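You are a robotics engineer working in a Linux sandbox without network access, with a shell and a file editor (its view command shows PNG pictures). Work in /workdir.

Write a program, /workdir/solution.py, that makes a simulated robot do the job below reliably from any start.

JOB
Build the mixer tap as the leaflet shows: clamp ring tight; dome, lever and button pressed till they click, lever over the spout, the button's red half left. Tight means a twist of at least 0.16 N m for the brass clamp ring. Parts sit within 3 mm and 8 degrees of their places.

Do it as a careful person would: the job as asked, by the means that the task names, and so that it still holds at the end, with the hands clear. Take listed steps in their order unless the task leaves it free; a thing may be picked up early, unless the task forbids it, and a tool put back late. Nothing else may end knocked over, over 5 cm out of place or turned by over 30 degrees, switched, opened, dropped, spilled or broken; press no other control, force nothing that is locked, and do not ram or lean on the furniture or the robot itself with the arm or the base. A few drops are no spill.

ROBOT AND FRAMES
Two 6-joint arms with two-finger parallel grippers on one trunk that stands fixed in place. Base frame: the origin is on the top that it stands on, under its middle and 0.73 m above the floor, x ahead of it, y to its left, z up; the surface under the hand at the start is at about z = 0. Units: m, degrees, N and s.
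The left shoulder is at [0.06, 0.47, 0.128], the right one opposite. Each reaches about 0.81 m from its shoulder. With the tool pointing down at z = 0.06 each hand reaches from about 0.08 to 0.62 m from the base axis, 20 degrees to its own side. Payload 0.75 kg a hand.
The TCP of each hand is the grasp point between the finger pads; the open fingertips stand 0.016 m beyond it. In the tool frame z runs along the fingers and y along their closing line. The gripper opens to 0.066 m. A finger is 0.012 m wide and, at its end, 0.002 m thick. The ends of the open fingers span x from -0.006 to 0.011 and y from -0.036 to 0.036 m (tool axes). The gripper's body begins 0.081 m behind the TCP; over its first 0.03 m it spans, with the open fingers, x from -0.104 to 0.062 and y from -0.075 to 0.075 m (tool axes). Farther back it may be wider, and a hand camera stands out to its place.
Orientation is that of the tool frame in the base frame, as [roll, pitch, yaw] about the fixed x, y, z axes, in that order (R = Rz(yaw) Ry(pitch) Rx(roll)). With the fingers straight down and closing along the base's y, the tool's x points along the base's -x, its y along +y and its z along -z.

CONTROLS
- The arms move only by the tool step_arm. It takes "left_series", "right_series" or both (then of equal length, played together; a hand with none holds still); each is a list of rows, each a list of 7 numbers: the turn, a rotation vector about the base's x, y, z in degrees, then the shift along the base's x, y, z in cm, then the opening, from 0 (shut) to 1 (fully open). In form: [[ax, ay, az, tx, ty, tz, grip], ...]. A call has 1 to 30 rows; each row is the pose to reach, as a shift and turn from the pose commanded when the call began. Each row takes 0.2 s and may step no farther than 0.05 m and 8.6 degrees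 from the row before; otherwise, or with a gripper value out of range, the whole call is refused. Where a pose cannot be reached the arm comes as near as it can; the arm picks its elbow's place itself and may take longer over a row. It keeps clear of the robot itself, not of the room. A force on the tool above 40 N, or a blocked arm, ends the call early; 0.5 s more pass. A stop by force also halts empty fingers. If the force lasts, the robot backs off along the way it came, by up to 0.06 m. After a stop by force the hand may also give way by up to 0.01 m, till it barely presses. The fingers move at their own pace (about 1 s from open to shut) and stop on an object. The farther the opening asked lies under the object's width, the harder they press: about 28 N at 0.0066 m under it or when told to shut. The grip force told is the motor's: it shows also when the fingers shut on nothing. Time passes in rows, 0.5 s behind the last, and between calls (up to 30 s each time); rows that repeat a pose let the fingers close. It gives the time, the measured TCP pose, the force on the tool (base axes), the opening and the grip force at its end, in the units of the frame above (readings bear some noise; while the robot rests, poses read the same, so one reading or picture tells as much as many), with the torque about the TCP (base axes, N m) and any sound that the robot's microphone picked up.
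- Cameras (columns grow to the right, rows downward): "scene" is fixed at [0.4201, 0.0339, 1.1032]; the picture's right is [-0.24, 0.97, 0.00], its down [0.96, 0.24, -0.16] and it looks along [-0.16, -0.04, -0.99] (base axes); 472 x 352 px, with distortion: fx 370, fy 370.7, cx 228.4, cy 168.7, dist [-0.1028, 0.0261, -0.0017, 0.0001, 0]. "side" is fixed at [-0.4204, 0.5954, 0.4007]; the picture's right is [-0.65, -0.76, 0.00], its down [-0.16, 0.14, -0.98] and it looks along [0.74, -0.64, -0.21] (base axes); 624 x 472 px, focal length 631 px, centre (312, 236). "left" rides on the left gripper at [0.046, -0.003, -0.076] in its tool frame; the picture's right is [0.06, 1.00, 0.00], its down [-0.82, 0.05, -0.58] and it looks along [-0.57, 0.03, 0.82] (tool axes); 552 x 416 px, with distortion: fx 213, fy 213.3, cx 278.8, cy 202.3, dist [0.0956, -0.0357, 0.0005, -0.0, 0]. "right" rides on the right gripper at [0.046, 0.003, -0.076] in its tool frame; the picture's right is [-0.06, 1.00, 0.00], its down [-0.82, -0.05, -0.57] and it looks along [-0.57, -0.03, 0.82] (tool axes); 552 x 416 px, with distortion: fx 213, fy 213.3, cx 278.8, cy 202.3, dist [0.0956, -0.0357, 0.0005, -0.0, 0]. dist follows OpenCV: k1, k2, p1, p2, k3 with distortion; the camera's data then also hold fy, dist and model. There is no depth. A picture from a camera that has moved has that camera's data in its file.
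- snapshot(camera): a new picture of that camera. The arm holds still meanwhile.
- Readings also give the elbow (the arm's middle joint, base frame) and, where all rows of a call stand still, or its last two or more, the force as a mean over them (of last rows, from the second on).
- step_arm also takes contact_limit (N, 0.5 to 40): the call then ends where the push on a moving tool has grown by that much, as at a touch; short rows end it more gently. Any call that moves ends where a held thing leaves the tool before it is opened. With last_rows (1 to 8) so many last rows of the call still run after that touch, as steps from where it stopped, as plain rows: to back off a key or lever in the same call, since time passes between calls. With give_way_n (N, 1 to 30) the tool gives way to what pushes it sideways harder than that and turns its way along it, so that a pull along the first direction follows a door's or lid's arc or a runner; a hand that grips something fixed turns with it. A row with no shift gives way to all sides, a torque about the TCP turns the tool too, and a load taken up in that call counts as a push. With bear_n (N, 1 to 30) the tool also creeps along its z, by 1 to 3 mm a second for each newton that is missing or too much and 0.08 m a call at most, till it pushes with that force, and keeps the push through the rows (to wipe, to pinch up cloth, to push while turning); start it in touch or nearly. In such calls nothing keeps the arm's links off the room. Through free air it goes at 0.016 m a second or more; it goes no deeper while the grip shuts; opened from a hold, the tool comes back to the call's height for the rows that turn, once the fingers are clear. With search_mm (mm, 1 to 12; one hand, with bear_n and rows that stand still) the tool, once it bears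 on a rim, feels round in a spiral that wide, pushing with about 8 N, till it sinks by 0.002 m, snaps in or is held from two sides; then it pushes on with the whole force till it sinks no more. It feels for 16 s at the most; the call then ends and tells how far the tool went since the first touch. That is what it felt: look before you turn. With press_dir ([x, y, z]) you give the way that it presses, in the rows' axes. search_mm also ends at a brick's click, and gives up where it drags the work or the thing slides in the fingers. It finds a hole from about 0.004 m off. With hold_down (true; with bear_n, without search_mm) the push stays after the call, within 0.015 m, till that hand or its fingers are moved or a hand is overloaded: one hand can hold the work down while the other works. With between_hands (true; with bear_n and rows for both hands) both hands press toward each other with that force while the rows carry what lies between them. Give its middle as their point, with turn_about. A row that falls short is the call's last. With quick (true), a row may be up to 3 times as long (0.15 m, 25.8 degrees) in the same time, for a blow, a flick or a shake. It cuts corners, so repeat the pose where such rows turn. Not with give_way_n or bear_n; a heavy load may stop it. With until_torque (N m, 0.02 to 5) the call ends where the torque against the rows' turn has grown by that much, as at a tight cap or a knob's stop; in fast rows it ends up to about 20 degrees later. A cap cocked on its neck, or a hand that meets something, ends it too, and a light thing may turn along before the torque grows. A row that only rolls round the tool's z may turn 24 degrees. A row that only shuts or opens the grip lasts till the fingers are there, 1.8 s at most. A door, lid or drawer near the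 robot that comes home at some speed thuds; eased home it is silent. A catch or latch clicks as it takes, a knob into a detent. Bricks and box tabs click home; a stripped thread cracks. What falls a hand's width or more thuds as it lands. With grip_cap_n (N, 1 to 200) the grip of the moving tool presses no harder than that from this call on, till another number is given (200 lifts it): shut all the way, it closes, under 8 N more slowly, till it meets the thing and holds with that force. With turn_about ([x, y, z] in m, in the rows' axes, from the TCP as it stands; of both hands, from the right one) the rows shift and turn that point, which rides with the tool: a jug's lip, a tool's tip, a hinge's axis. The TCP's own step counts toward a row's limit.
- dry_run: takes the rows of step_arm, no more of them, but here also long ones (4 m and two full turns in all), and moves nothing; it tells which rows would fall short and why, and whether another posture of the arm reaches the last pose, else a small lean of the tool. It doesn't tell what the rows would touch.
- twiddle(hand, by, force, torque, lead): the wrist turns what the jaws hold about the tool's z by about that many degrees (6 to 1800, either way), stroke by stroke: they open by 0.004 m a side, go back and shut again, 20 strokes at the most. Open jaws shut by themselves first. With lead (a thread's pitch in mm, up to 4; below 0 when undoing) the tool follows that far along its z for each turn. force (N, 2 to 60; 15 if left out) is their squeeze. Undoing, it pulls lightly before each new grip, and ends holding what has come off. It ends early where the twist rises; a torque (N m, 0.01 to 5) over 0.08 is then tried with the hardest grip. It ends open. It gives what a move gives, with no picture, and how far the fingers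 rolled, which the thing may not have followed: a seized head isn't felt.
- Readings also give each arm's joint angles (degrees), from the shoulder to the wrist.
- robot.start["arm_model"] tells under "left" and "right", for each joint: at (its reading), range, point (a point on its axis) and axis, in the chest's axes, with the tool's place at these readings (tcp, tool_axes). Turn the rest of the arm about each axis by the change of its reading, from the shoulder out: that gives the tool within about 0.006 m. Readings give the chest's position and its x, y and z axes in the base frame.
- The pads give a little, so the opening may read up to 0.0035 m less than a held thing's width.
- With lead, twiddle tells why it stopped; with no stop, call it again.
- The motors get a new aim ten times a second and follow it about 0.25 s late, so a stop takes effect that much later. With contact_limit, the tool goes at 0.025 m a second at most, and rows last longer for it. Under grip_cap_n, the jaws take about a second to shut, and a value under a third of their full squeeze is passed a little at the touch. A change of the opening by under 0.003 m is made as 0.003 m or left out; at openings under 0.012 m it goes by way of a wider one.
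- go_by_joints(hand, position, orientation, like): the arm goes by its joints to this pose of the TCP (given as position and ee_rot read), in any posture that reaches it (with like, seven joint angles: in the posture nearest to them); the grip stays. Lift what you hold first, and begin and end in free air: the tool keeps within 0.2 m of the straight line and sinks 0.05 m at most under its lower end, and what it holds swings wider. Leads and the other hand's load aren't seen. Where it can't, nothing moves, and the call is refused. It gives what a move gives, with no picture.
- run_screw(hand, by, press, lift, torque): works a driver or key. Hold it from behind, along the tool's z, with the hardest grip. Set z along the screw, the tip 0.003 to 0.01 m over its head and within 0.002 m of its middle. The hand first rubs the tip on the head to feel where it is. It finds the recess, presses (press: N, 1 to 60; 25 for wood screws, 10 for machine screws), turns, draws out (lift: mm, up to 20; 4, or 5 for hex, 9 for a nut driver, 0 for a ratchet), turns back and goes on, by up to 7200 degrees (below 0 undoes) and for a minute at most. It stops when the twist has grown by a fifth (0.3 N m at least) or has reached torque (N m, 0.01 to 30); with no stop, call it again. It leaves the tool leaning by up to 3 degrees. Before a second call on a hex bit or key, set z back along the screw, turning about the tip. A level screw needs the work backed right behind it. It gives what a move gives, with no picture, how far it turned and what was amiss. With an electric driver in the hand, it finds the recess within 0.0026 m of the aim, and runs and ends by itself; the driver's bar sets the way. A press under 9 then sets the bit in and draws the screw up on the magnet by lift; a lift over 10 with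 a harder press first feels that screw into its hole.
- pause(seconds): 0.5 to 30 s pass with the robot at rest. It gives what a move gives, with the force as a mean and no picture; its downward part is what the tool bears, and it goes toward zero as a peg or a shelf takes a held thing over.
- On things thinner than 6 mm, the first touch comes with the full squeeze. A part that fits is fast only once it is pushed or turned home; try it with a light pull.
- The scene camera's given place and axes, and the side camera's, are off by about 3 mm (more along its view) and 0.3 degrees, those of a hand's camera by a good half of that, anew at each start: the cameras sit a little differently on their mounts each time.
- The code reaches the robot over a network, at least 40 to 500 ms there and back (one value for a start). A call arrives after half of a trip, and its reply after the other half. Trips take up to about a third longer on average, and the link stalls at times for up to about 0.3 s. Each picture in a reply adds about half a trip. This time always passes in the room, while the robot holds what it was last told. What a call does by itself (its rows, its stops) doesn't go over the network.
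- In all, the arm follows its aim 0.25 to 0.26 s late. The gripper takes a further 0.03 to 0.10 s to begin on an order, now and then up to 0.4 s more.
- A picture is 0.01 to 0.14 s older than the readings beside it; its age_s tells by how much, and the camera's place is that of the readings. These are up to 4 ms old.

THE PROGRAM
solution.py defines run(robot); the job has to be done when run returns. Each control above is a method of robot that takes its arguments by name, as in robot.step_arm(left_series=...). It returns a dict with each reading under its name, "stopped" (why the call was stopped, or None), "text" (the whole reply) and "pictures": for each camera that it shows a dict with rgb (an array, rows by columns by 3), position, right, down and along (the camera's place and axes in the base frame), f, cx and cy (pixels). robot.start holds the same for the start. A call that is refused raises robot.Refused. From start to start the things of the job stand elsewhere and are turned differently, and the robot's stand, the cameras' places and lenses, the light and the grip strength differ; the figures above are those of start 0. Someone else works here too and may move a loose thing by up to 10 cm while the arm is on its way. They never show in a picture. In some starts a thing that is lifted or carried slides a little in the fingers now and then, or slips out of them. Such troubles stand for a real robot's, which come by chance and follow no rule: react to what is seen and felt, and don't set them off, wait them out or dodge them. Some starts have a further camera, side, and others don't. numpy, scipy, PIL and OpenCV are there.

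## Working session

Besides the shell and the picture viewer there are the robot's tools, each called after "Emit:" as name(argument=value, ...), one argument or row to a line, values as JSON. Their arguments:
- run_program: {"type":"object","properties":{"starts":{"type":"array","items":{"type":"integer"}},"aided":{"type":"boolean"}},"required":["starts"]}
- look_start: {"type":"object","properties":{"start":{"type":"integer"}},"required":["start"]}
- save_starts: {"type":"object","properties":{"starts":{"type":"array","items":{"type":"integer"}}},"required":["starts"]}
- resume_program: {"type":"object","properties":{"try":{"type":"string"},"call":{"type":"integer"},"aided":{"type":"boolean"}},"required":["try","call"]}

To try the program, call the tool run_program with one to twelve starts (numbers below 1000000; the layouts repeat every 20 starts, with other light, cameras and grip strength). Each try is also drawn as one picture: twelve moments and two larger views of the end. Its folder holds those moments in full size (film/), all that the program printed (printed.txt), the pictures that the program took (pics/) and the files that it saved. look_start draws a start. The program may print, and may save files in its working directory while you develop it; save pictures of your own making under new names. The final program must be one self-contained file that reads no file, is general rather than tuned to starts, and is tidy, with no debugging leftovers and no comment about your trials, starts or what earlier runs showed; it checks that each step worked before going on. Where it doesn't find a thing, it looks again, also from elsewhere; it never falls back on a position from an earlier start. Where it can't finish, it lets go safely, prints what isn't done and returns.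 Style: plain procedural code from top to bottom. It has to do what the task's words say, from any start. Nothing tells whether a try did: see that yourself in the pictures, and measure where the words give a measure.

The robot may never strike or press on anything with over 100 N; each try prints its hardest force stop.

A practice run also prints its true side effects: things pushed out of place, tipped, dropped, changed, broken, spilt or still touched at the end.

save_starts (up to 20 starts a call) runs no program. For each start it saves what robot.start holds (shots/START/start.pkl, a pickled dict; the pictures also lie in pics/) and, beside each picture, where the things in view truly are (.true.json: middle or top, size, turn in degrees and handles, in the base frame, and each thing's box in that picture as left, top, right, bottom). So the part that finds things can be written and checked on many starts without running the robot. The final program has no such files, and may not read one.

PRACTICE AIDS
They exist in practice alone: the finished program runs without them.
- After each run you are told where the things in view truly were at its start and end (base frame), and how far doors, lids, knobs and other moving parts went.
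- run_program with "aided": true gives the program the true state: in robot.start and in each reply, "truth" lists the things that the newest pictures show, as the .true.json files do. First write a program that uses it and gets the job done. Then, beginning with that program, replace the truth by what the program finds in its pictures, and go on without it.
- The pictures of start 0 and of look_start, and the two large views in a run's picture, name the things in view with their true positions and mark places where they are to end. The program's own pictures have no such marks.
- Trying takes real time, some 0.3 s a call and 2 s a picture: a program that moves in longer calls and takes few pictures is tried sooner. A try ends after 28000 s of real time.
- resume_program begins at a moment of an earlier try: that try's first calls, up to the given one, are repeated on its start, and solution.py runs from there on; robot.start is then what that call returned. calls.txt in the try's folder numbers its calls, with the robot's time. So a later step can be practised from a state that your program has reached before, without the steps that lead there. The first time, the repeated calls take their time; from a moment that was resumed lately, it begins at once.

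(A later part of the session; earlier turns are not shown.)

```bash
cd /workdir && cat dev/b_model.py dev/c_motion.py dev/d_plan.py
```

```text
# ---------------------------------------------------------------- the parts' shapes

# Colours. PLAIN is table or wood, SHINY grey or dark, PAINTED red or blue, and ANY what a mirror may show.
PLAIN, DARK, RED, BLUE, BRASS, GREY, SHINY, PAINTED, ANY = range(9)


def slab_corners(slab):
    return np.array([[side * half, y, z] for y, half, foot, top in slab
                     for side, z in ((-1, foot), (1, foot), (1, top), (-1, top))], float)


def shape(profile, slabs=(), lines=(), rests=((90, 0),), hole=ANY, fluke=0.16):
    """A part in its own frame (on its axis, at its foot), from sizes in mm.

    profile: the closed outline that is spun round the axis, as (radius, height, colour of the face
    that follows, whether the corner shows as an edge); slabs: square pieces along y, as a colour and
    two sections (y, half width, foot, top); lines: further straight edges; rests: how it can lie
    when it has fallen, as degrees about y and about its axis; hole: the colour seen through it;
    fluke: by how much a wrong fit can beat the right one."""
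    solid = np.zeros((480, 140), np.uint8)
    cv2.fillPoly(solid, [np.rint(np.array(profile)[:, :2] * 4).astype(np.int32)], 1)
    edges, walls, faces, colours = [], [], [], []
    angles = np.linspace(0, 2 * np.pi, 25)
    rim = np.c_[np.cos(angles), np.sin(angles), 0 * angles]
    for (radius, height, colour, sharp), (next_radius, next_height, _, _) in zip(profile, profile[1:] + profile[:1]):
        if sharp:
            angles = np.linspace(0, 2 * np.pi, int(16 + 2.2 * radius), endpoint=False)
            cos, sin, zero = np.cos(angles), np.sin(angles), 0 * angles
            edges.append(np.c_[radius * cos, radius * sin, height + zero, -sin, cos, zero])
        if radius == next_radius > 0 and next_height > height:
            walls.append((radius, height, next_height))
        one, other = rim * radius + [0, 0, height], rim * next_radius + [0, 0, next_height]
        for k in range(24 if radius or next_radius else 0):
            faces.append([one[k], one[k + 1], other[k + 1], other[k]])
            colours.append(colour)
    lines = list(lines)
    for colour, *sections in slabs:
        corners = slab_corners(sections)
        for k in range(4):
            after = (k + 1) % 4
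            lines += [corners[[k, after]], corners[[k + 4, after + 4]], corners[[k, k + 4]]]
            faces.append(corners[[k, k + 4, after + 4, after]])
        faces += [corners[:4], corners[:3:-1]]
        colours += [colour] * 6
    edges += [segment(a, b, 3 + int(np.linalg.norm(np.subtract(a, b)) / 3)) for a, b in lines]
    faces = np.array(faces) * MM
    return dict(solid=cv2.erode(solid, np.ones((3, 3), np.uint8)).astype(bool),
                edges=np.vstack(edges) * np.r_[[MM] * 3, [1] * 3], walls=np.array(walls) * MM,
                slabs=[np.array(sections) * MM for _, *sections in slabs], faces=faces,
                rests=np.array(rests) * DEG, hole=hole, fluke=fluke,
                middle=np.array([0, 0, faces[..., 2].max() / 2]), colours=np.array(colours), corners=np.unique(faces.reshape(-1, 3).round(5), axis=0))


BODY = shape([(0, 18, ANY, 0), (27.5, 18, ANY, 0), (27.5, 100, GREY, 1), (21, 100, BRASS, 0), (21, 112, BRASS, 1),
              (18, 112, BRASS, 1), (18, 82, BRASS, 0), (0, 82, BRASS, 0)])
SEAL = shape([(10.3, 0, DARK, 1), (16.7, 0, DARK, 1), (16.7, 8, DARK, 1), (10.3, 8, DARK, 1)], fluke=0.5)
CARTRIDGE = shape([(0, 0, BLUE, 0), (17.5, 0, BLUE, 1), (17.5, 8.4, GREY, 1), (17.5, 31.2, GREY, 1),
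                   (12.1, 31.2, GREY, 0), (12.1, 43.4, GREY, 1), (0, 43.4, GREY, 0)],
                  [(GREY, (-4.5, 4.5, 43.4, 62), (4.5, 4.5, 43.4, 62)), (BLUE, (17.3, 3, 0, 20), (20.5, 3, 0, 20))],
                  rests=((90, -45),))
RING = shape([(22, 0, BRASS, 1), (24, 0, BRASS, 1), (24, 19.5, BRASS, 1), (12.5, 20, BRASS, 1),
              (13.2, 16, BRASS, 0), (22, 16, BRASS, 1)], rests=((90, 0), (180, 0)), hole=DARK)
DOME = shape([(25, 0, GREY, 1), (27, 0, ANY, 1), (27, 28, GREY, 1), (20.8, 35, GREY, 1),
              (14.7, 35, SHINY, 1), (14.7, 33, GREY, 0), (25, 27, SHINY, 1)], rests=((90, 0), (180, 0)), hole=DARK)
LIMITER = shape([(6.9, 0, RED, 1), (11.8, 0, RED, 1), (11.8, 9, RED, 1), (6.9, 9, RED, 1)], fluke=0.32)
LEVER = shape([(0, 9, SHINY, 0), (7, 9, GREY, 1), (18, 9, SHINY, 0), (18, 0, GREY, 1), (22, 0, ANY, 1), (22, 21.3, GREY, 1),
               (20, 24, GREY, 1), (8.4, 24, ANY, 1), (8.4, 30, GREY, 1), (5.5, 30, GREY, 1), (4.3, 28.8, ANY, 1),
               (4.3, 24, ANY, 0), (0, 24, GREY, 0)], [(GREY, (-84, 7.2, 25, 28.4), (-20, 8.2, 18, 22))],
              rests=((90, 10), (90, 170), (146, 3), (146, 177), (180, 0)), fluke=0.24)
BUTTON = shape([(0, 0, GREY, 0), (3.2, 0, SHINY, 1), (3.2, 5.8, GREY, 1), (9, 5.8, ANY, 1), (9, 13, GREY, 1),
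                (8, 14, BLUE, 1), (0, 14, BLUE, 0)], lines=[((0, -7, 14), (0, 0, 14)), ((0, 0, 14), (0, 7, 14))] * 2,
               rests=((45, 0), (90, 0), (180, 0)), fluke=0.4)
BUTTON["colours"][(BUTTON["colours"] == BLUE) & (BUTTON["faces"][..., 0].mean(1) < 0)] = RED
ROD = shape([(0, 0, GREY, 0), (3, 0, ANY, 1), (3, 72, ANY, 0), (7, 76, ANY, 0), (7, 89, SHINY, 1),
             (5.8, 90, SHINY, 1), (0, 90, GREY, 0)], rests=((87, 0),), fluke=0.36)


def hidden_by(model, eye, points):
    """Which points the part hides from eye; all in the part's frame."""
    ways = eye - points
    ways /= np.linalg.norm(ways, axis=1)[:, None]
    probes = points[:, None] + np.geomspace(0.8 * MM, 0.09, 36)[:, None] * ways[:, None]
    x, y, z = np.moveaxis(probes, -1, 0)
    rows, columns = np.rint(z * 4000).astype(int), np.rint(np.hypot(x, y) * 4000).astype(int)
    inside = (rows > 0) & model["solid"][np.clip(rows, 0, 479), np.minimum(columns, 139)]
    for slab in model["slabs"]:
        half, foot, top = (np.interp(y, slab[:, 0], slab[:, k], left=0, right=0) for k in (1, 2, 3))
        inside |= (np.abs(x) < half - 0.1 * MM) & (z > foot + 0.1 * MM) & (z < top - 0.1 * MM)
    return inside.any(1)


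def visible_edges(view, model, pose):
    """Points and tangents, in the part's frame, of the edges that the view shows."""
    eye = apply(inverse(pose), view["pose"][:3, 3])
    edges = [model["edges"]]
    for radius, foot, top in model["walls"]:
        if np.hypot(*eye[:2]) > 1.2 * radius:
            for sign in (-1, 1):
                angle = np.arctan2(eye[1], eye[0]) + sign * np.arccos(radius / np.hypot(*eye[:2]))
                x, y = radius * np.cos(angle), radius * np.sin(angle)
                edges.append(segment((x, y, foot), (x, y, top), 2 + int((top - foot) / (3 * MM))))
    edges = np.vstack(edges)
    edges = edges[~hidden_by(model, eye, edges[:, :3])]
    points = apply(pose, edges[:, :3])
    beyond = apply(inverse(view["tool"]), points)[:, 2] > FINGERTIP
    hidden = beyond & behind_fingers(view, project(view, points))
    for other, place in view.get("in the way", []):
        hidden |= hidden_by(other, apply(inverse(place), view["pose"][:3, 3]), apply(inverse(place), points))
    return edges[~hidden, :3], edges[~hidden, 3:]


def edge_strength(view, pixels, normals, reach):
    offsets, colour = profiles(view["rgb"], pixels, normals, reach + 2)
    slope = ndimage.gaussian_filter1d(colour, 1.5, 1, order=1)
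    strength = np.linalg.norm(slope, axis=2) / np.sqrt((colour.mean(2) + 20) / 100)
    return offsets[4:-4], np.nan_to_num(strength[:, 4:-4])


def leeway(shifts, turns, frame=np.eye(4)):
    """The spread of a pose along and about a frame's axes, from millimetres and degrees."""
    return np.kron(np.eye(2), frame[:3, :3]) * np.r_[np.multiply(shifts, MM), np.multiply(turns, DEG)]


def fit_part(view, model, guess, spread, pivot=0.0):
    """The part's pose from its edges in a hand's view, and the share of the edges that agree.

    spread is that of the guess, whose turns are about the point at height pivot on the axis."""
    about = shift(0, 0, pivot)
    pose, prior, share = guess, np.linalg.inv(spread @ spread.T), 0.0
    for reach in (20, 8, 3, 2):
        points, tangents = visible_edges(view, model, pose)
        if len(points) < 12:
            return guess, 0.0
        pixels, normals = edge_normals(view, apply(pose, points), tangents @ pose[:3, :3].T)
        slopes = np.stack([((project(view, apply(nudged(pose @ about, step) @ inverse(about), points)) - pixels)
                            * normals).sum(1) / 1e-6 for step in 1e-6 * np.eye(6)], 1)
        offsets, strength = edge_strength(view, pixels, normals, reach)
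        so_far = difference(pose @ about, guess @ about)
        if reach > 3:
            broad = ndimage.gaussian_filter1d(np.sqrt(np.minimum(strength, 16)), reach / 8, 1)
            tries = np.random.default_rng(0).normal(size=(3000, 6)) @ spread.T * reach / 18
            index = np.clip(np.rint((tries @ slopes.T - offsets[0]) * 2), 0, len(offsets) - 1).astype(int)
            oddness = ((tries + so_far) @ prior * (tries + so_far)).sum(1)
            step = tries[(broad[np.arange(len(points)), index].mean(1) - 0.015 * oddness).argmax()]
        else:
            errors, height = peaks(offsets, strength * np.exp(-0.25 * (offsets / reach) ** 2))
            seen = height > 1.5
            step, _, left = robust_step(slopes[seen], errors[seen], 1.2, reach, prior, so_far)
            share = (np.abs(left) < 0.8).sum() / max(12, (strength.max(1) > 0).sum())
        pose = nudged(pose @ about, step) @ inverse(about)
    return pose, share


def best_fit(view, model, guess, spread, other_guesses, wider, pivot=0.0):
    """The fit near the guess, unless a wider search finds a clearly better one."""
    def merit(fit):
        return fit[1] + likeness(view, model, fit[0], margin=False)[0][0]
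    near = fit_part(view, model, guess, spread, pivot)
    far = max((fit_part(view, model, other, wider, pivot) for other in other_guesses), key=merit, default=near)
    return far if merit(far) > merit(near) + model["fluke"] else near


# ---------------------------------------------------------------- fine motion

def slopes_at(arm, point):
    """The joint angles, and the Jacobian of a point that rides with the tool."""
    joints = fine_joints(arm)
    jacobian = forward(arm, joints)[1]
    jacobian[:3] += np.cross(jacobian[3:].T, point - true_pose(arm)[:3, 3]).T
    return joints, jacobian


def settle(arm, goal, held=np.eye(4), near=0.6 * MM, level=1.2 * MM, tries=8):
    """Brings the tool, or what it holds, close to a goal that lies a few millimetres off.

    Only the shoulder and the wrist move, since the other joints stick and then jump too far."""
    for _ in range(tries):
        now = true_pose(arm) @ held
        error = difference(goal, now)
        off_level = error[2] > level or error[2] < -level and arm["push"] < TOUCH
        if not off_level and (arm["push"] > TOUCH or np.hypot(*error[:2]) < near and abs(error[5]) < 1.2 * DEG):
            return
        joints, jacobian = slopes_at(arm, now[:3, 3])
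        used, rows = ([1, 3, 4, 5], [0, 1, 2, 5]) if off_level else ([3, 4, 5], [0, 1, 5])
        step = np.zeros(6)
        step[used] = np.linalg.solve(jacobian[np.ix_(rows, used)], error[rows])
        drive(arm, joints + np.clip(step, -0.2, 0.2) * (np.abs(step) > 0.07 * DEG), 0.008)


def dip(arm, depth):
    """Lowers the tool by the shoulder alone, till it has sunk that far or meets something."""
    height = true_pose(arm)[2, 3] - depth
    for _ in range(8):
        left = true_pose(arm)[2, 3] - height
        if left < 0.5 * MM or arm["push"] > TOUCH:
            return
        joints, jacobian = slopes_at(arm, true_pose(arm)[:3, 3])
        drive(arm, joints - np.eye(6)[1] * np.clip(left, 1.5 * MM, 3 * MM) / jacobian[2, 1], 0.002)


def sink(arm, goal, force):
    """Lowers the tool straight to the goal, but only till it pushes with that force or a catch clicks."""
    load, clicks, aside = 0.0, arm["clicks"], np.zeros(2)
    for _ in range(40):
        now = true_pose(arm)
        if now[2, 3] < goal[2, 3] + 1 * MM or arm["push"] > force or arm["clicks"] > clicks or load > force + 15:
            break
        if load == 0 and arm["push"] > TOUCH:
            load = arm["push"] + 4
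        aside = np.clip(0.8 * aside + 0.5 * (goal - now)[:2, 3], -6 * MM, 6 * MM) * (load > 0)
        move(arm, shift(*aside) @ at_height(goal, max(goal[2, 3], now[2, 3] - (3 if load else 5) * MM)), 0.002, load)
        if load and true_pose(arm)[2, 3] > now[2, 3] - 1.5 * MM:
            load += 3
    ease_off(arm)


# ---------------------------------------------------------------- keeping clear

def block(frame, x, y, half_x, half_y, rounding, top):
    """An obstacle that stands on the table: a box with rounded corners."""
    return [*apply(frame, [x, y, 0])[:2], heading(frame), half_x, half_y, rounding, top]


def robot_blocks(arms, base=np.eye(4)):
    """The table, the camera mast with its foot, and the arms' bases."""
    mast = [block(base, 0, 0, 0, 0, 0.052, 0.06), block(base, 0, 0, 0, 0, 0.035, 0.105),
            block(base, -0.08, 0, 0.075, 0, 0.025, 1)]
    bases = [block(base, *arm["points"][0][:2], 0, 0, 0.1, 0.2) for arm in arms]
    return [block(base, 0, 0, 9, 9, 0, 0)] + mast + bases


def tap_blocks(tap):
    """The board, the spout, the body, the rod's tube, and the walls behind and beside the table."""
    return [block(tap, -0.02, 0, 0.085, 0.1, 0, BOARD_TOP), block(tap, -0.07, 0, 0.048, 0.015, 0, 0.082),
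            block(tap, 0, 0, 0, 0, 0.0275, 0.1), block(tap, 0.05, 0, 0, 0, 0.007, 0.06),
            block(tap, 1.4, 0, 1, 9, 0, 9), block(tap, 0, -1.71, 9, 1, 0, 9)]


def obstacles(room, without=None):
    blocks = room["fixtures"] + room["stands"]
    for name, pose in room["places"].items():
        if name != without:
            blocks += outline_blocks(PARTS[name]["model"], pose)
    return np.array(blocks)


def outline_blocks(model, pose):
    if tilt(pose) > 15 * DEG:
        corners = apply(pose, model["corners"])
        (x, y), (long, wide), angle = cv2.minAreaRect(corners[:, :2].astype(np.float32))
        return [[x, y, angle * DEG, long / 2, wide / 2, 0, corners[:, 2].max()]]
    blocks = [block(pose, 0, 0, 0, 0, radius, pose[2, 3] + top + 3 * MM) for radius, _, top in model["walls"]]
    return blocks + [block(pose, 0, slab[:, 0].mean(), slab[:, 1].max(), np.ptp(slab[:, 0]) / 2, 0,
                           pose[2, 3] + slab[:, 3].max()) for slab in model["slabs"]]


def gaps(blocks, balls):
    """How near some balls (x, y, z, radius) come to each obstacle."""
    x, y, yaw, half_x, half_y, rounding, top = blocks.T
    east, north = balls[:, :1] - x, balls[:, 1:2] - y
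    along = np.abs(east * np.cos(yaw) + north * np.sin(yaw)) - half_x
    across = np.abs(north * np.cos(yaw) - east * np.sin(yaw)) - half_y
    beside = np.hypot(np.maximum(along, 0), np.maximum(across, 0)) + np.minimum(np.maximum(along, across), 0)
    return (np.maximum(beside - rounding, balls[:, 2:3] - top) - balls[:, 3:]).min(0)


def hand_balls(width):
    """The hand as balls in the tool's frame."""
    balls = []
    for back in (0, 8, 16, 26, 38, 50, 65, 80):
        low, high, thick = (np.interp(back, [0, 50, 95], sizes) for sizes in ([-2, -24, -20], [9, 24, 20], [2, 23, 25]))
        balls += [[x, side * (width / MM / 2 + y), 16 - back, 0] for side in (-1, 1)
                  for x in np.linspace(low, high, 3 + back // 30) for y in (0.1 * back, thick)]
    balls += [[x, y, -96, 15] for x in (-12, 12) for y in range(-60, 61, 20)] + [[48, 0, -84, 15]]
    balls += [[x, y, -108, 20] for x in (-84, -55) for y in (-10, 10)] + [[0, 0, z, 42] for z in (-140, -180, -220)]
    return np.array(balls) * MM


def elbow_ball(arm, joints):
    out, swing = reach_out(joints)[0], -arm["side"] * joints[0]
    upper_arm = 0.306 * np.array([out * np.cos(swing), out * np.sin(swing), np.sqrt(1 - out ** 2)])
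    return np.array([[*(arm["points"][1] + upper_arm), 0.06]])


def carried(balls, pose):
    return np.c_[apply(pose, balls[:, :3]), balls[:, 3]]


def strain(arm, blocks, balls, pose, rise):
    """How awkward it is to take this pose and rise from it; infinite where it can't be done."""
    stretch = max(np.linalg.norm(to_wrist(arm, raised(pose, up))) for up in (0, rise))
    if stretch > 0.595:
        return np.inf
    placed, tips = carried(balls, pose), balls[:, 2] > 0
    tip_gaps = gaps(blocks, placed[tips]) + 2.5 * MM   # the fingertips may brush things
    near = min(gaps(blocks, placed[~tips]).min(), tip_gaps[blocks[:, 6] > placed[:, 2].min()].min(initial=1))
    joints = joints_for(arm, pose, 10 * DEG) if near > 2 * MM else None
    if joints is None or gaps(blocks, elbow_ball(arm, joints)).min() < 0:
        return np.inf
    troubles = [(stretch - 0.56) / 0.025, (0.02 - near) / 0.01, (0.007 - near) / 0.002,
                tilt(pose @ DOWN) / (28 * DEG), (60 - joints[4] / DEG) / 20, abs(joints[5]) / (330 * DEG)]
    return (np.maximum(troubles, 0) ** 2).sum()


def easiest(room, without, widths, grips, source, goals, arms=None):
    """The least strain, and the arm, grip and goal that have it. Grips are tool poses in the part's frame;
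    the source and each goal are a pose of the part and how far it has to rise there; widths are the
    openings before the grip, in it and after it."""
    blocks = obstacles(room, without)
    coming, holding, leaving = (hand_balls(min(0.066, width)) for width in np.broadcast_to(widths, 3))
    taking = np.vstack([coming, holding])
    best = (np.inf, None, None, None)
    for arm in arms or room["arms"]:
        known = {}
        for grip in grips:
            first = 0.4 * arm["parked"] + (strain(arm, blocks, taking, source[0] @ grip, source[1]) if source else 0)
            for goal, rise in goals:
                if first < best[0]:
                    key = tuple(np.rint((goal @ grip).ravel() * 999.7).astype(int))
                    if key not in known:
                        known[key] = strain(arm, blocks, leaving, goal @ grip, rise)
                    if first + known[key] < best[0]:
                        best = (first + known[key], arm, grip, goal)
    trace(*(["plan", best[1]["name"], best[0], "lean", tilt(best[2] @ DOWN) / DEG, "yaws", source and heading(source[0] @ best[2]) / DEG, heading(best[3] @ best[2]) / DEG] if best[1] else ["noplan"]))
    return best


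def plan(*question):
    """The easiest arm, grip and goal, where there has to be one."""
    least, *best = easiest(*question)
    if least == np.inf:
        raise Setback("no hand can get at it")
    return best


def within_reach(arm, pose):
    """The pose, leaning outward as far as it takes to reach it in comfort."""
    towards = bearing(arm, pose[:3, 3])
    for _ in range(20):
        if np.linalg.norm(to_wrist(arm, pose)) < 0.578:
            break
        pose = nudged(pose, np.array([0, 0, 0, np.sin(towards), -np.cos(towards), 0]) * 2 * DEG)
    return pose


def drawn_in(arm, pose):
    """A pose high up between this one and the shoulder."""
    towards = bearing(arm, pose[:3, 3])
    out = pose.copy()
    out[:3, 3] = arm["points"][1] + [0.31 * np.cos(towards), 0.31 * np.sin(towards), 0.11]
    return out


def travel(room, arm, pose, without=None):
    """Moves the hand to a pose by a way that is clear, once the other hand is out of it."""
    for other in room["arms"]:
        if other is not arm and not other["parked"]:
            park(room, other)
    go_round(room, arm, pose, without)
    arm["parked"] = False


def go_round(room, arm, pose, without=None):
    blocks, balls = obstacles(room, without), hand_balls(max(arm["width"], arm["grip"] * 0.066))
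    if arm["held"]:
        corners = apply(arm["held"]["pose"], PARTS[arm["held"]["name"]]["model"]["corners"])
        balls = np.vstack([balls, np.c_[corners, np.zeros(len(corners))]])
    here = true_pose(arm)
    wanted = min(0.015, *(gaps(blocks, carried(balls, end)).min() - 2 * MM for end in (here, pose)))
    top = max(here[2, 3], pose[2, 3])
    leaving = [[], [at_height(here, top)], [at_height(here, top + 0.05)], [drawn_in(arm, here)],
               [raised(here, 0.05), drawn_in(arm, here)]]
    arriving = [[], [at_height(pose, top)], [at_height(pose, top + 0.05)], [drawn_in(arm, pose)],
                [drawn_in(arm, pose), raised(pose, 0.05)]]
    widest, best = min(wanted, 2 * MM) - 1e-6, None
    for i, k in sorted(np.ndindex(5, 5), key=sum):
        route = [fine_joints(arm)] + [joints_for(arm, within_reach(arm, stop)) for stop in leaving[i] + arriving[k]]
        route.append(joints_for(arm, pose))
        if any(joints is None for joints in route):
            continue
        gap = min(gaps(blocks, carried(balls, true_pose(arm, read, a + (b - a) * count / 16))).min()
                  for a, b in zip(route, route[1:]) for count, read in enumerate(way_between(arm, a, b, 16)))
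        if gap > widest:
            widest, best = gap, route
        if gap >= wanted:
            break
    if best is None:
        raise Setback("no clear way")
    for joints in best[1:]:
        drive(arm, joints)


def park(room, arm):
    arm["grip"] = 1.0
    point = arm["points"][1] + [0.27, -0.03 * arm["side"], 0.14]
    go_round(room, arm, hand_down(point, bearing(arm, point)))
    arm["parked"] = True
```

```bash
cd /workdir && cat dev/e_find.py
```

```text
# ---------------------------------------------------------------- finding things

TABLE_X, TABLE_Y = (-0.35, 0.3), (-0.52, 0.53)   # where things are looked for, in the tap's frame
MARGIN = 0.007   # of bare table or wood that is expected round a part
TAP_OUTLINE = [((-26, 26, 18, 112), (26, 26, 18, 112)), ((-122, 17, 62, 85), (0, 17, 62, 85)),
               ((0, 7, 18, 60), (57, 7, 18, 60))]   # body, spout and the rod's tube, as slabs
UPRIGHT = ((0.0, 0.0),)
ROD_IN_STAND, STAND_TOP = 0.004, 0.034   # the heights of the rod's foot and of its stand


def tints(view):
    """How much lighter, warmer and greener each pixel is than the table round it, as logarithms."""
    logs = np.log(cv2.GaussianBlur(view["rgb"], (0, 0), 0.6) + 8)
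    values = logs @ np.array([[1 / 3, 1, -0.5], [1 / 3, 0, 1], [1 / 3, -1, -0.5]], np.float32)
    coarse = cv2.resize(values, None, fx=0.25, fy=0.25, interpolation=cv2.INTER_AREA)
    lit = coarse[..., 0] > np.log(50)
    table = np.median(coarse[lit & (coarse[..., 1] < np.percentile(coarse[lit, 1], 15))], axis=0)
    weights = np.all(np.abs(coarse - table) < [0.7, 0.14, 0.05], axis=2).astype(np.float32)
    local = (cv2.GaussianBlur(coarse * weights[..., None], (0, 0), 5) + 1e-3 * table) \
        / (cv2.GaussianBlur(weights, (0, 0), 5)[..., None] + 1e-3)
    return values - cv2.resize(local, values.shape[1::-1])


def ramp(values, none, full):
    return np.clip((values - none) / (full - none), 0, 1)


def colours_in(view):
    """For each colour, how far each pixel has it; for PLAIN, how far it has any of the others."""
    if "colours" not in view:
        light, warm, green = np.moveaxis(tints(view), 2, 0)
        dull = ramp(ndimage.maximum_filter(warm, 3), 0.55, 0.42) * ramp(np.abs(green), 0.09, 0.05)
        glare = ramp(light, 0.35, 0.5) * ramp(ndimage.maximum_filter(green, 41 if "tool" in view else 7), 0.09, 0.14)
        colours = {RED: ramp(green, -0.08, -0.28) * ramp(warm, 0.1, 0.35), BLUE: ramp(warm + green, -0.06, -0.25),
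                   BRASS: np.maximum(ramp(green, 0.08, 0.16), glare),
                   DARK: ramp(np.minimum(warm, 0.25) - light, 0.25, 0.55) * ramp(warm, 0.7, 0.5),
                   GREY: np.maximum(ramp(warm, 0.06, 0.16) * ramp(light, -0.25, -0.05), ramp(light, 0.25, 0.45)) * dull}
        colours[PLAIN] = np.max(list(colours.values()), axis=0)
        colours[SHINY] = np.maximum(colours[GREY], colours[DARK])
        colours[PAINTED] = np.maximum(colours[RED], colours[BLUE])
        colours["wood"] = ramp(warm, 0.4, 0.6) * ramp(np.abs(green - 0.06), 0.08, 0.04)
        colours["table"] = ramp(np.abs(warm), 0.16, 0.06) * ramp(np.abs(light), 0.6, 0.3)
        colours["seen"] = np.ones_like(light)
        if "tool" in view:
            free = ~behind_fingers(view, np.indices(light.shape[::-1]).T)
            colours = {name: shown * free for name, shown in colours.items()}
        view["colours"] = colours
    return view["colours"]


def cleared(room, view, others=()):
    """The view with the tap, and these other parts, blanked out."""
    outlines = [apply(room["tap"] @ spin(-90 * DEG), slab_corners(slab) * MM) for slab in TAP_OUTLINE]
    outlines += [apply(pose, PARTS[name]["model"]["corners"]) for name, pose in room["places"].items()
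                 if name in others or name in room["done"]]
    covered = np.zeros(view["rgb"].shape[:2], np.uint8)
    for points in outlines:
        pixels = project(view, points)
        if (pixels[:, 0] > -999).any():
            cv2.fillConvexPoly(covered, cv2.convexHull(np.int32(np.rint(pixels[pixels[:, 0] > -999]))), 1)
    free = ndimage.maximum_filter(covered, 3) == 0
    return dict(view, colours={name: shown * free for name, shown in colours_in(view).items()})


def share_of(view, colour, points):
    """How much of a colour the view shows at a two-dimensional array of points."""
    return np.nan_to_num(sample(colours_in(view)[colour], project(view, points))).mean()


def ground_grid(frame, half, cell):
    steps = np.arange(-round(half / cell), round(half / cell) + 1) * cell
    return apply(frame, np.stack(np.meshgrid(steps, steps, [0.0]), -1)[:, :, 0])


def stencil(model, pose, eye, centre, cell):
    """The part's colours as eye sees them against a level grid round centre, with a PLAIN margin."""
    faces = apply(pose, model["faces"])
    ways = faces.mean(1) - eye
    normals = np.cross(faces[:, 2] - faces[:, 0], faces[:, 3] - faces[:, 1])
    facing = (normals * ways).sum(1)
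    mirrors_ceiling = ways[:, 2] * (normals ** 2).sum(1) > 2 * facing * normals[:, 2]
    colours = np.where((model["colours"] == ANY) & mirrors_ceiling, GREY, model["colours"])
    if model is BUTTON and tilt(pose) > FALLEN:
        colours[np.isin(colours, (RED, BLUE))] = PAINTED
    cast = (eye - centre + (faces - eye) * (centre[2] - eye[2]) / (faces[..., 2:] - eye[2]))[..., :2] / cell
    half = int(np.abs(cast).max() + MARGIN / cell) + 1
    image = np.zeros((2 * half + 1, 2 * half + 1), np.uint8)
    cast = np.rint((cast + half) * 16).astype(np.int32)
    for k in np.argsort(-np.linalg.norm(ways, axis=1)):
        if facing[k] < 0:
            cv2.fillConvexPoly(image, cast[k], int(colours[k]), shift=4)
    image[ndimage.binary_fill_holes(image) & (image == PLAIN)] = model["hole"]
    beside = cv2.distanceTransform(np.uint8(image == PLAIN), cv2.DIST_L2, 3)
    image[(beside > MARGIN / cell) | (beside > 0) & (beside < 1.5)] = ANY
    return image


def likeness(view, model, pose, reach=0.0, margin=True):
    """How well the picture shows the part's colours (1 at best), with bare ground round it if margin,
    at each place of a grid round the pose; and those places."""
    eye, middle = view["pose"][:3, 3], apply(pose, model["middle"])
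    cell = min(np.linalg.norm(eye - middle) / view["focal"][0], 1.5 * MM)
    image = stencil(model, pose, eye, middle, cell)
    steps = round(reach / cell)
    pixels = project(view, ground_grid(shift(*middle), (steps + len(image) // 2) * cell, cell))

    def overlap(colour, area):
        shown = np.nan_to_num(sample(colours_in(view)[colour], pixels))
        return cv2.matchTemplate(shown, np.float32(area), cv2.TM_CCORR).ravel()

    body = (image != PLAIN) & (image != ANY)
    scores = sum(overlap(colour, image == colour) for colour in np.unique(image[body]))
    scores = scores / np.maximum(overlap("seen", body), 0.6 * body.sum() + 1)
    if margin:
        scores -= overlap(PLAIN, image == PLAIN) / (image == PLAIN).sum()
    return scores, ground_grid(shift(*pose[:3, 3]), steps * cell, cell).reshape(-1, 3)


def shifted_to_match(view, name, pose, reach, margin=True):
    """The best likeness of the part within reach of this pose, and the pose shifted there."""
    scores, places = likeness(view, PARTS[name]["model"], pose, reach, margin)
    return scores.max(), shift(*(places[scores.argmax()] - pose[:3, 3])) @ pose


def find_patch(view, evidence, height, inner, outer):
    """The frame in which the evidence is highest in an inner rectangle and lowest in the rest of an
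    outer one (each as two corners), on a level at that height; and the contrast between them."""
    cell, best = 0.004, (-np.inf, None)
    half = np.abs(outer).max()
    spots = ground_grid(np.eye(4), half, cell)[..., :2]
    inside, around = (np.all((spots > low) & (spots < high), axis=2) for low, high in (inner, outer))
    around &= ~inside
    weights = np.float32(inside / inside.sum() - around / around.sum())
    for yaw in np.arange(-30, 31, 1.5) * DEG:
        frame = shift(0.35, 0, height) @ spin(yaw)
        shown = np.nan_to_num(sample(evidence, project(view, ground_grid(frame, 0.32 + half, cell))))
        scores = cv2.matchTemplate(shown, weights, cv2.TM_CCORR).ravel()
        if scores.max() > best[0]:
            best = scores.max(), shift(*ground_grid(frame, 0.32, cell).reshape(-1, 3)[scores.argmax()]) @ spin(yaw)
    return at_height(best[1], 0), best[0]


def find_tap(view):
    """The tap's frame by its board; None if the view does not show it."""
    low, high = np.array([BOARD_X, BOARD_Y]).T
    tap, contrast = find_patch(view, colours_in(view)["wood"] - colours_in(view)["table"], BOARD_TOP,
                               (low, high), (low - 0.023, high + 0.023))
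    if contrast < 0.6:
        return None
    guess = inverse(tap) @ view["pose"]
    spread = leeway((4, 4, 3), (0.1, 0.1, 2))
    spread[:3, 5] = np.cross([0, 0, spread[5, 5]], guess[:3, 3])
    pose, _, _, count = fit_board(view, guess, spread @ spread.T)
    trace("tap", contrast, count)
    tap = view["pose"] @ inverse(pose)
    return shift(*tap[:2, 3]) @ spin(heading(tap)) if count >= 35 else None


def find_leaflet(view):
    """The leaflet, which leans back from its foot, as obstacles; none if the view does not show it."""
    foot, contrast = find_patch(view, colours_in(view)[GREY] - colours_in(view)["table"], 0.0,
                                ((0, -0.21), (0.02, 0.21)), ((-0.02, -0.26), (0.02, 0.26)))
    trace("leaflet", contrast, foot[:2, 3] / MM, heading(foot) / DEG)
    return [block(foot, 0.1 + back, 0, 0.1, 0.215, 0, 1.43 * back + 0.02)
            for back in np.arange(0, 0.19, 0.015)] if contrast > 0.9 else []


def ground_at(room, points):
    x, y, _ = apply(inverse(room["tap"]), points).T
    return BOARD_TOP * ((x > BOARD_X[0]) & (x < BOARD_X[1]) & (y > BOARD_Y[0]) & (y < BOARD_Y[1]))


def on_even_ground(room, name, pose):
    corners = apply(pose, PARTS[name]["model"]["corners"])
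    corners = corners[corners[:, 2] < corners[:, 2].min() + BOARD_TOP]
    clear = not room["stands"] or gaps(np.array(room["stands"]), np.c_[corners[:, :2], 0 * corners[:, :2]]).min() > 0
    return (clear or name == "waste rod") and len(set(ground_at(room, corners))) == 1 and lowest(name, pose) < 2 * BOARD_TOP


def rest_poses(name, rests=UPRIGHT, step=15):
    """The part resting on the ground in these ways and in every direction, its middle over the origin."""
    model, poses = PARTS[name]["model"], []
    for angle, roll in rests:
        directed = name == "lever" or angle < np.pi and (angle or name == "button")
        for yaw in np.arange(0, 360, step if directed else 360) * DEG:
            pose = spin(yaw) @ turn([0, angle, 0]) @ spin(roll) @ shift(*-model["middle"])
            poses.append(raised(pose, ROD_IN_STAND * (name == "waste rod" and angle == 0) - lowest(name, pose)))
    return poses


def lowest(name, pose):
    return apply(pose, PARTS[name]["model"]["corners"])[:, 2].min()


def highest(name, pose):
    return apply(pose, PARTS[name]["model"]["corners"])[:, 2].max()


def middle_of(name, pose):
    return apply(pose, PARTS[name]["model"]["middle"])


def best_match(room, view, name, poses, point, reach):
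    """The likeness and the pose of what looks most like the part near a point."""
    best = (-1.0, None)
    for level in set(ground_at(room, ground_grid(shift(*point), reach, reach).reshape(-1, 3))):
        for pose in poses:
            start = shift(*point[:2], level) @ pose
            scores, places = likeness(view, PARTS[name]["model"], start, reach)
            scores[ground_at(room, places - pose[:3, 3]) != level] = -1
            place = shift(*(places[scores.argmax()] - start[:3, 3])) @ start
            if scores.max() > best[0] and gaps(np.array(room["fixtures"]), np.r_[middle_of(name, place), 0][None]).min() > 0:
                best = scores.max(), place
    return best


def best_matches(room, view, name, rest, point):
    """The few best matches near a point for one way of resting, each in another direction."""
    least = 0.5 if name == "button" and rest[0] > 60 * DEG else PARTS[name]["sure"]
    poses = rest_poses(name, [rest], 5 if name in ("lever", "waste rod") else 15)
    matches = [best_match(room, view, name, [pose], point, 0.045) for pose in poses]
    best = []
    for score, pose in sorted(matches, key=lambda match: -match[0]):
        if score > least and all(np.linalg.norm(difference(pose, other)[3:]) > 40 * DEG for _, other in best):
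            best.append((score, pose))
    return best[:5 if rest[0] else 1]


def sightings(room, view, name, rests=UPRIGHT):
    """What may be the part, resting in one of these ways, anywhere in the view: the likeliest first."""
    found, poses, eye = [], rest_poses(name, rests), view["pose"]
    for x in np.arange(*TABLE_X, 0.08):
        for y in np.arange(*TABLE_Y, 0.08):
            spot = room["tap"] @ shift(x, y)
            shown, table = (share_of(view, key, ground_grid(spot, 0.06, 0.003)) for key in (PLAIN, "table"))
            if shown > 0.002 and apart(spot, eye) < 1.3 * eye[2, 3] and (table > 0.1 or ground_at(room, spot[:3, 3])):
                found.append(best_match(room, view, name, poses, spot[:3, 3], 0.041))
    return sorted((one for one in found if one[0] > 0.12), key=lambda one: -one[0])


def find_stands(room, view):
    """The small wooden stands beside the board, as low obstacles."""
    spots = ground_grid(shift(0.25, 0, 0.005), 0.5, 0.002)
    pixels = project(view, spots)
    wood, table = (np.nan_to_num(sample(colours_in(view)[key], pixels)) for key in ("wood", "table"))
    labels, count = ndimage.label(ndimage.binary_closing(wood > 0.5, iterations=2))
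    stands = []
    for label in range(1, count + 1):
        area = ndimage.binary_fill_holes(labels == label) if 150 < (labels == label).sum() < 900 else None
        if area is not None and wood[area].mean() > 0.8 \
                and table[ndimage.binary_dilation(area, iterations=7) & ~area].mean() > 0.15:
            (x, y), (long, wide), angle = cv2.minAreaRect(spots[area][:, :2].astype(np.float32))
            stands.append([x, y, angle * DEG, long / 2, wide / 2, 0, 0.012])
    return stands


def red_side(view, pose):
    """The button's pose, turned so that its red half lies where the view shows it."""
    angles = np.arange(0, 360, 6) * DEG
    points = np.array([np.c_[radius * np.cos(angles), radius * np.sin(angles), 0 * angles + 14] for radius in (3, 4, 5, 6)])
    pixels = project(view, apply(pose, points * MM))
    redness = np.nan_to_num(sample(colours_in(view)[RED] - colours_in(view)[BLUE], pixels)).sum(0)
    return pose @ spin(np.arctan2(-redness @ np.sin(angles), -redness @ np.cos(angles)))


def lug_signs(view, pose, yaws):
    """For each of these turns of the cartridge, how clearly the view shows its blue lug (or not)."""
    lug = np.array([[x, y, z] for x in (-2, 0, 2) for y, z in ((19, 20), (20.5, 19), (20.5, 16), (20.5, 13))]) * MM
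    signs = []
    for yaw in yaws:
        turned = pose @ spin(yaw - heading(pose))
        shown = ~hidden_by(CARTRIDGE, apply(inverse(turned), view["pose"][:3, 3]), lug)
        blue = np.nan_to_num(sample(colours_in(view)[BLUE], project(view, apply(turned, lug[None]))))[0]
        signs.append(((blue - 0.3) * shown).mean())
    return np.array(signs)
```

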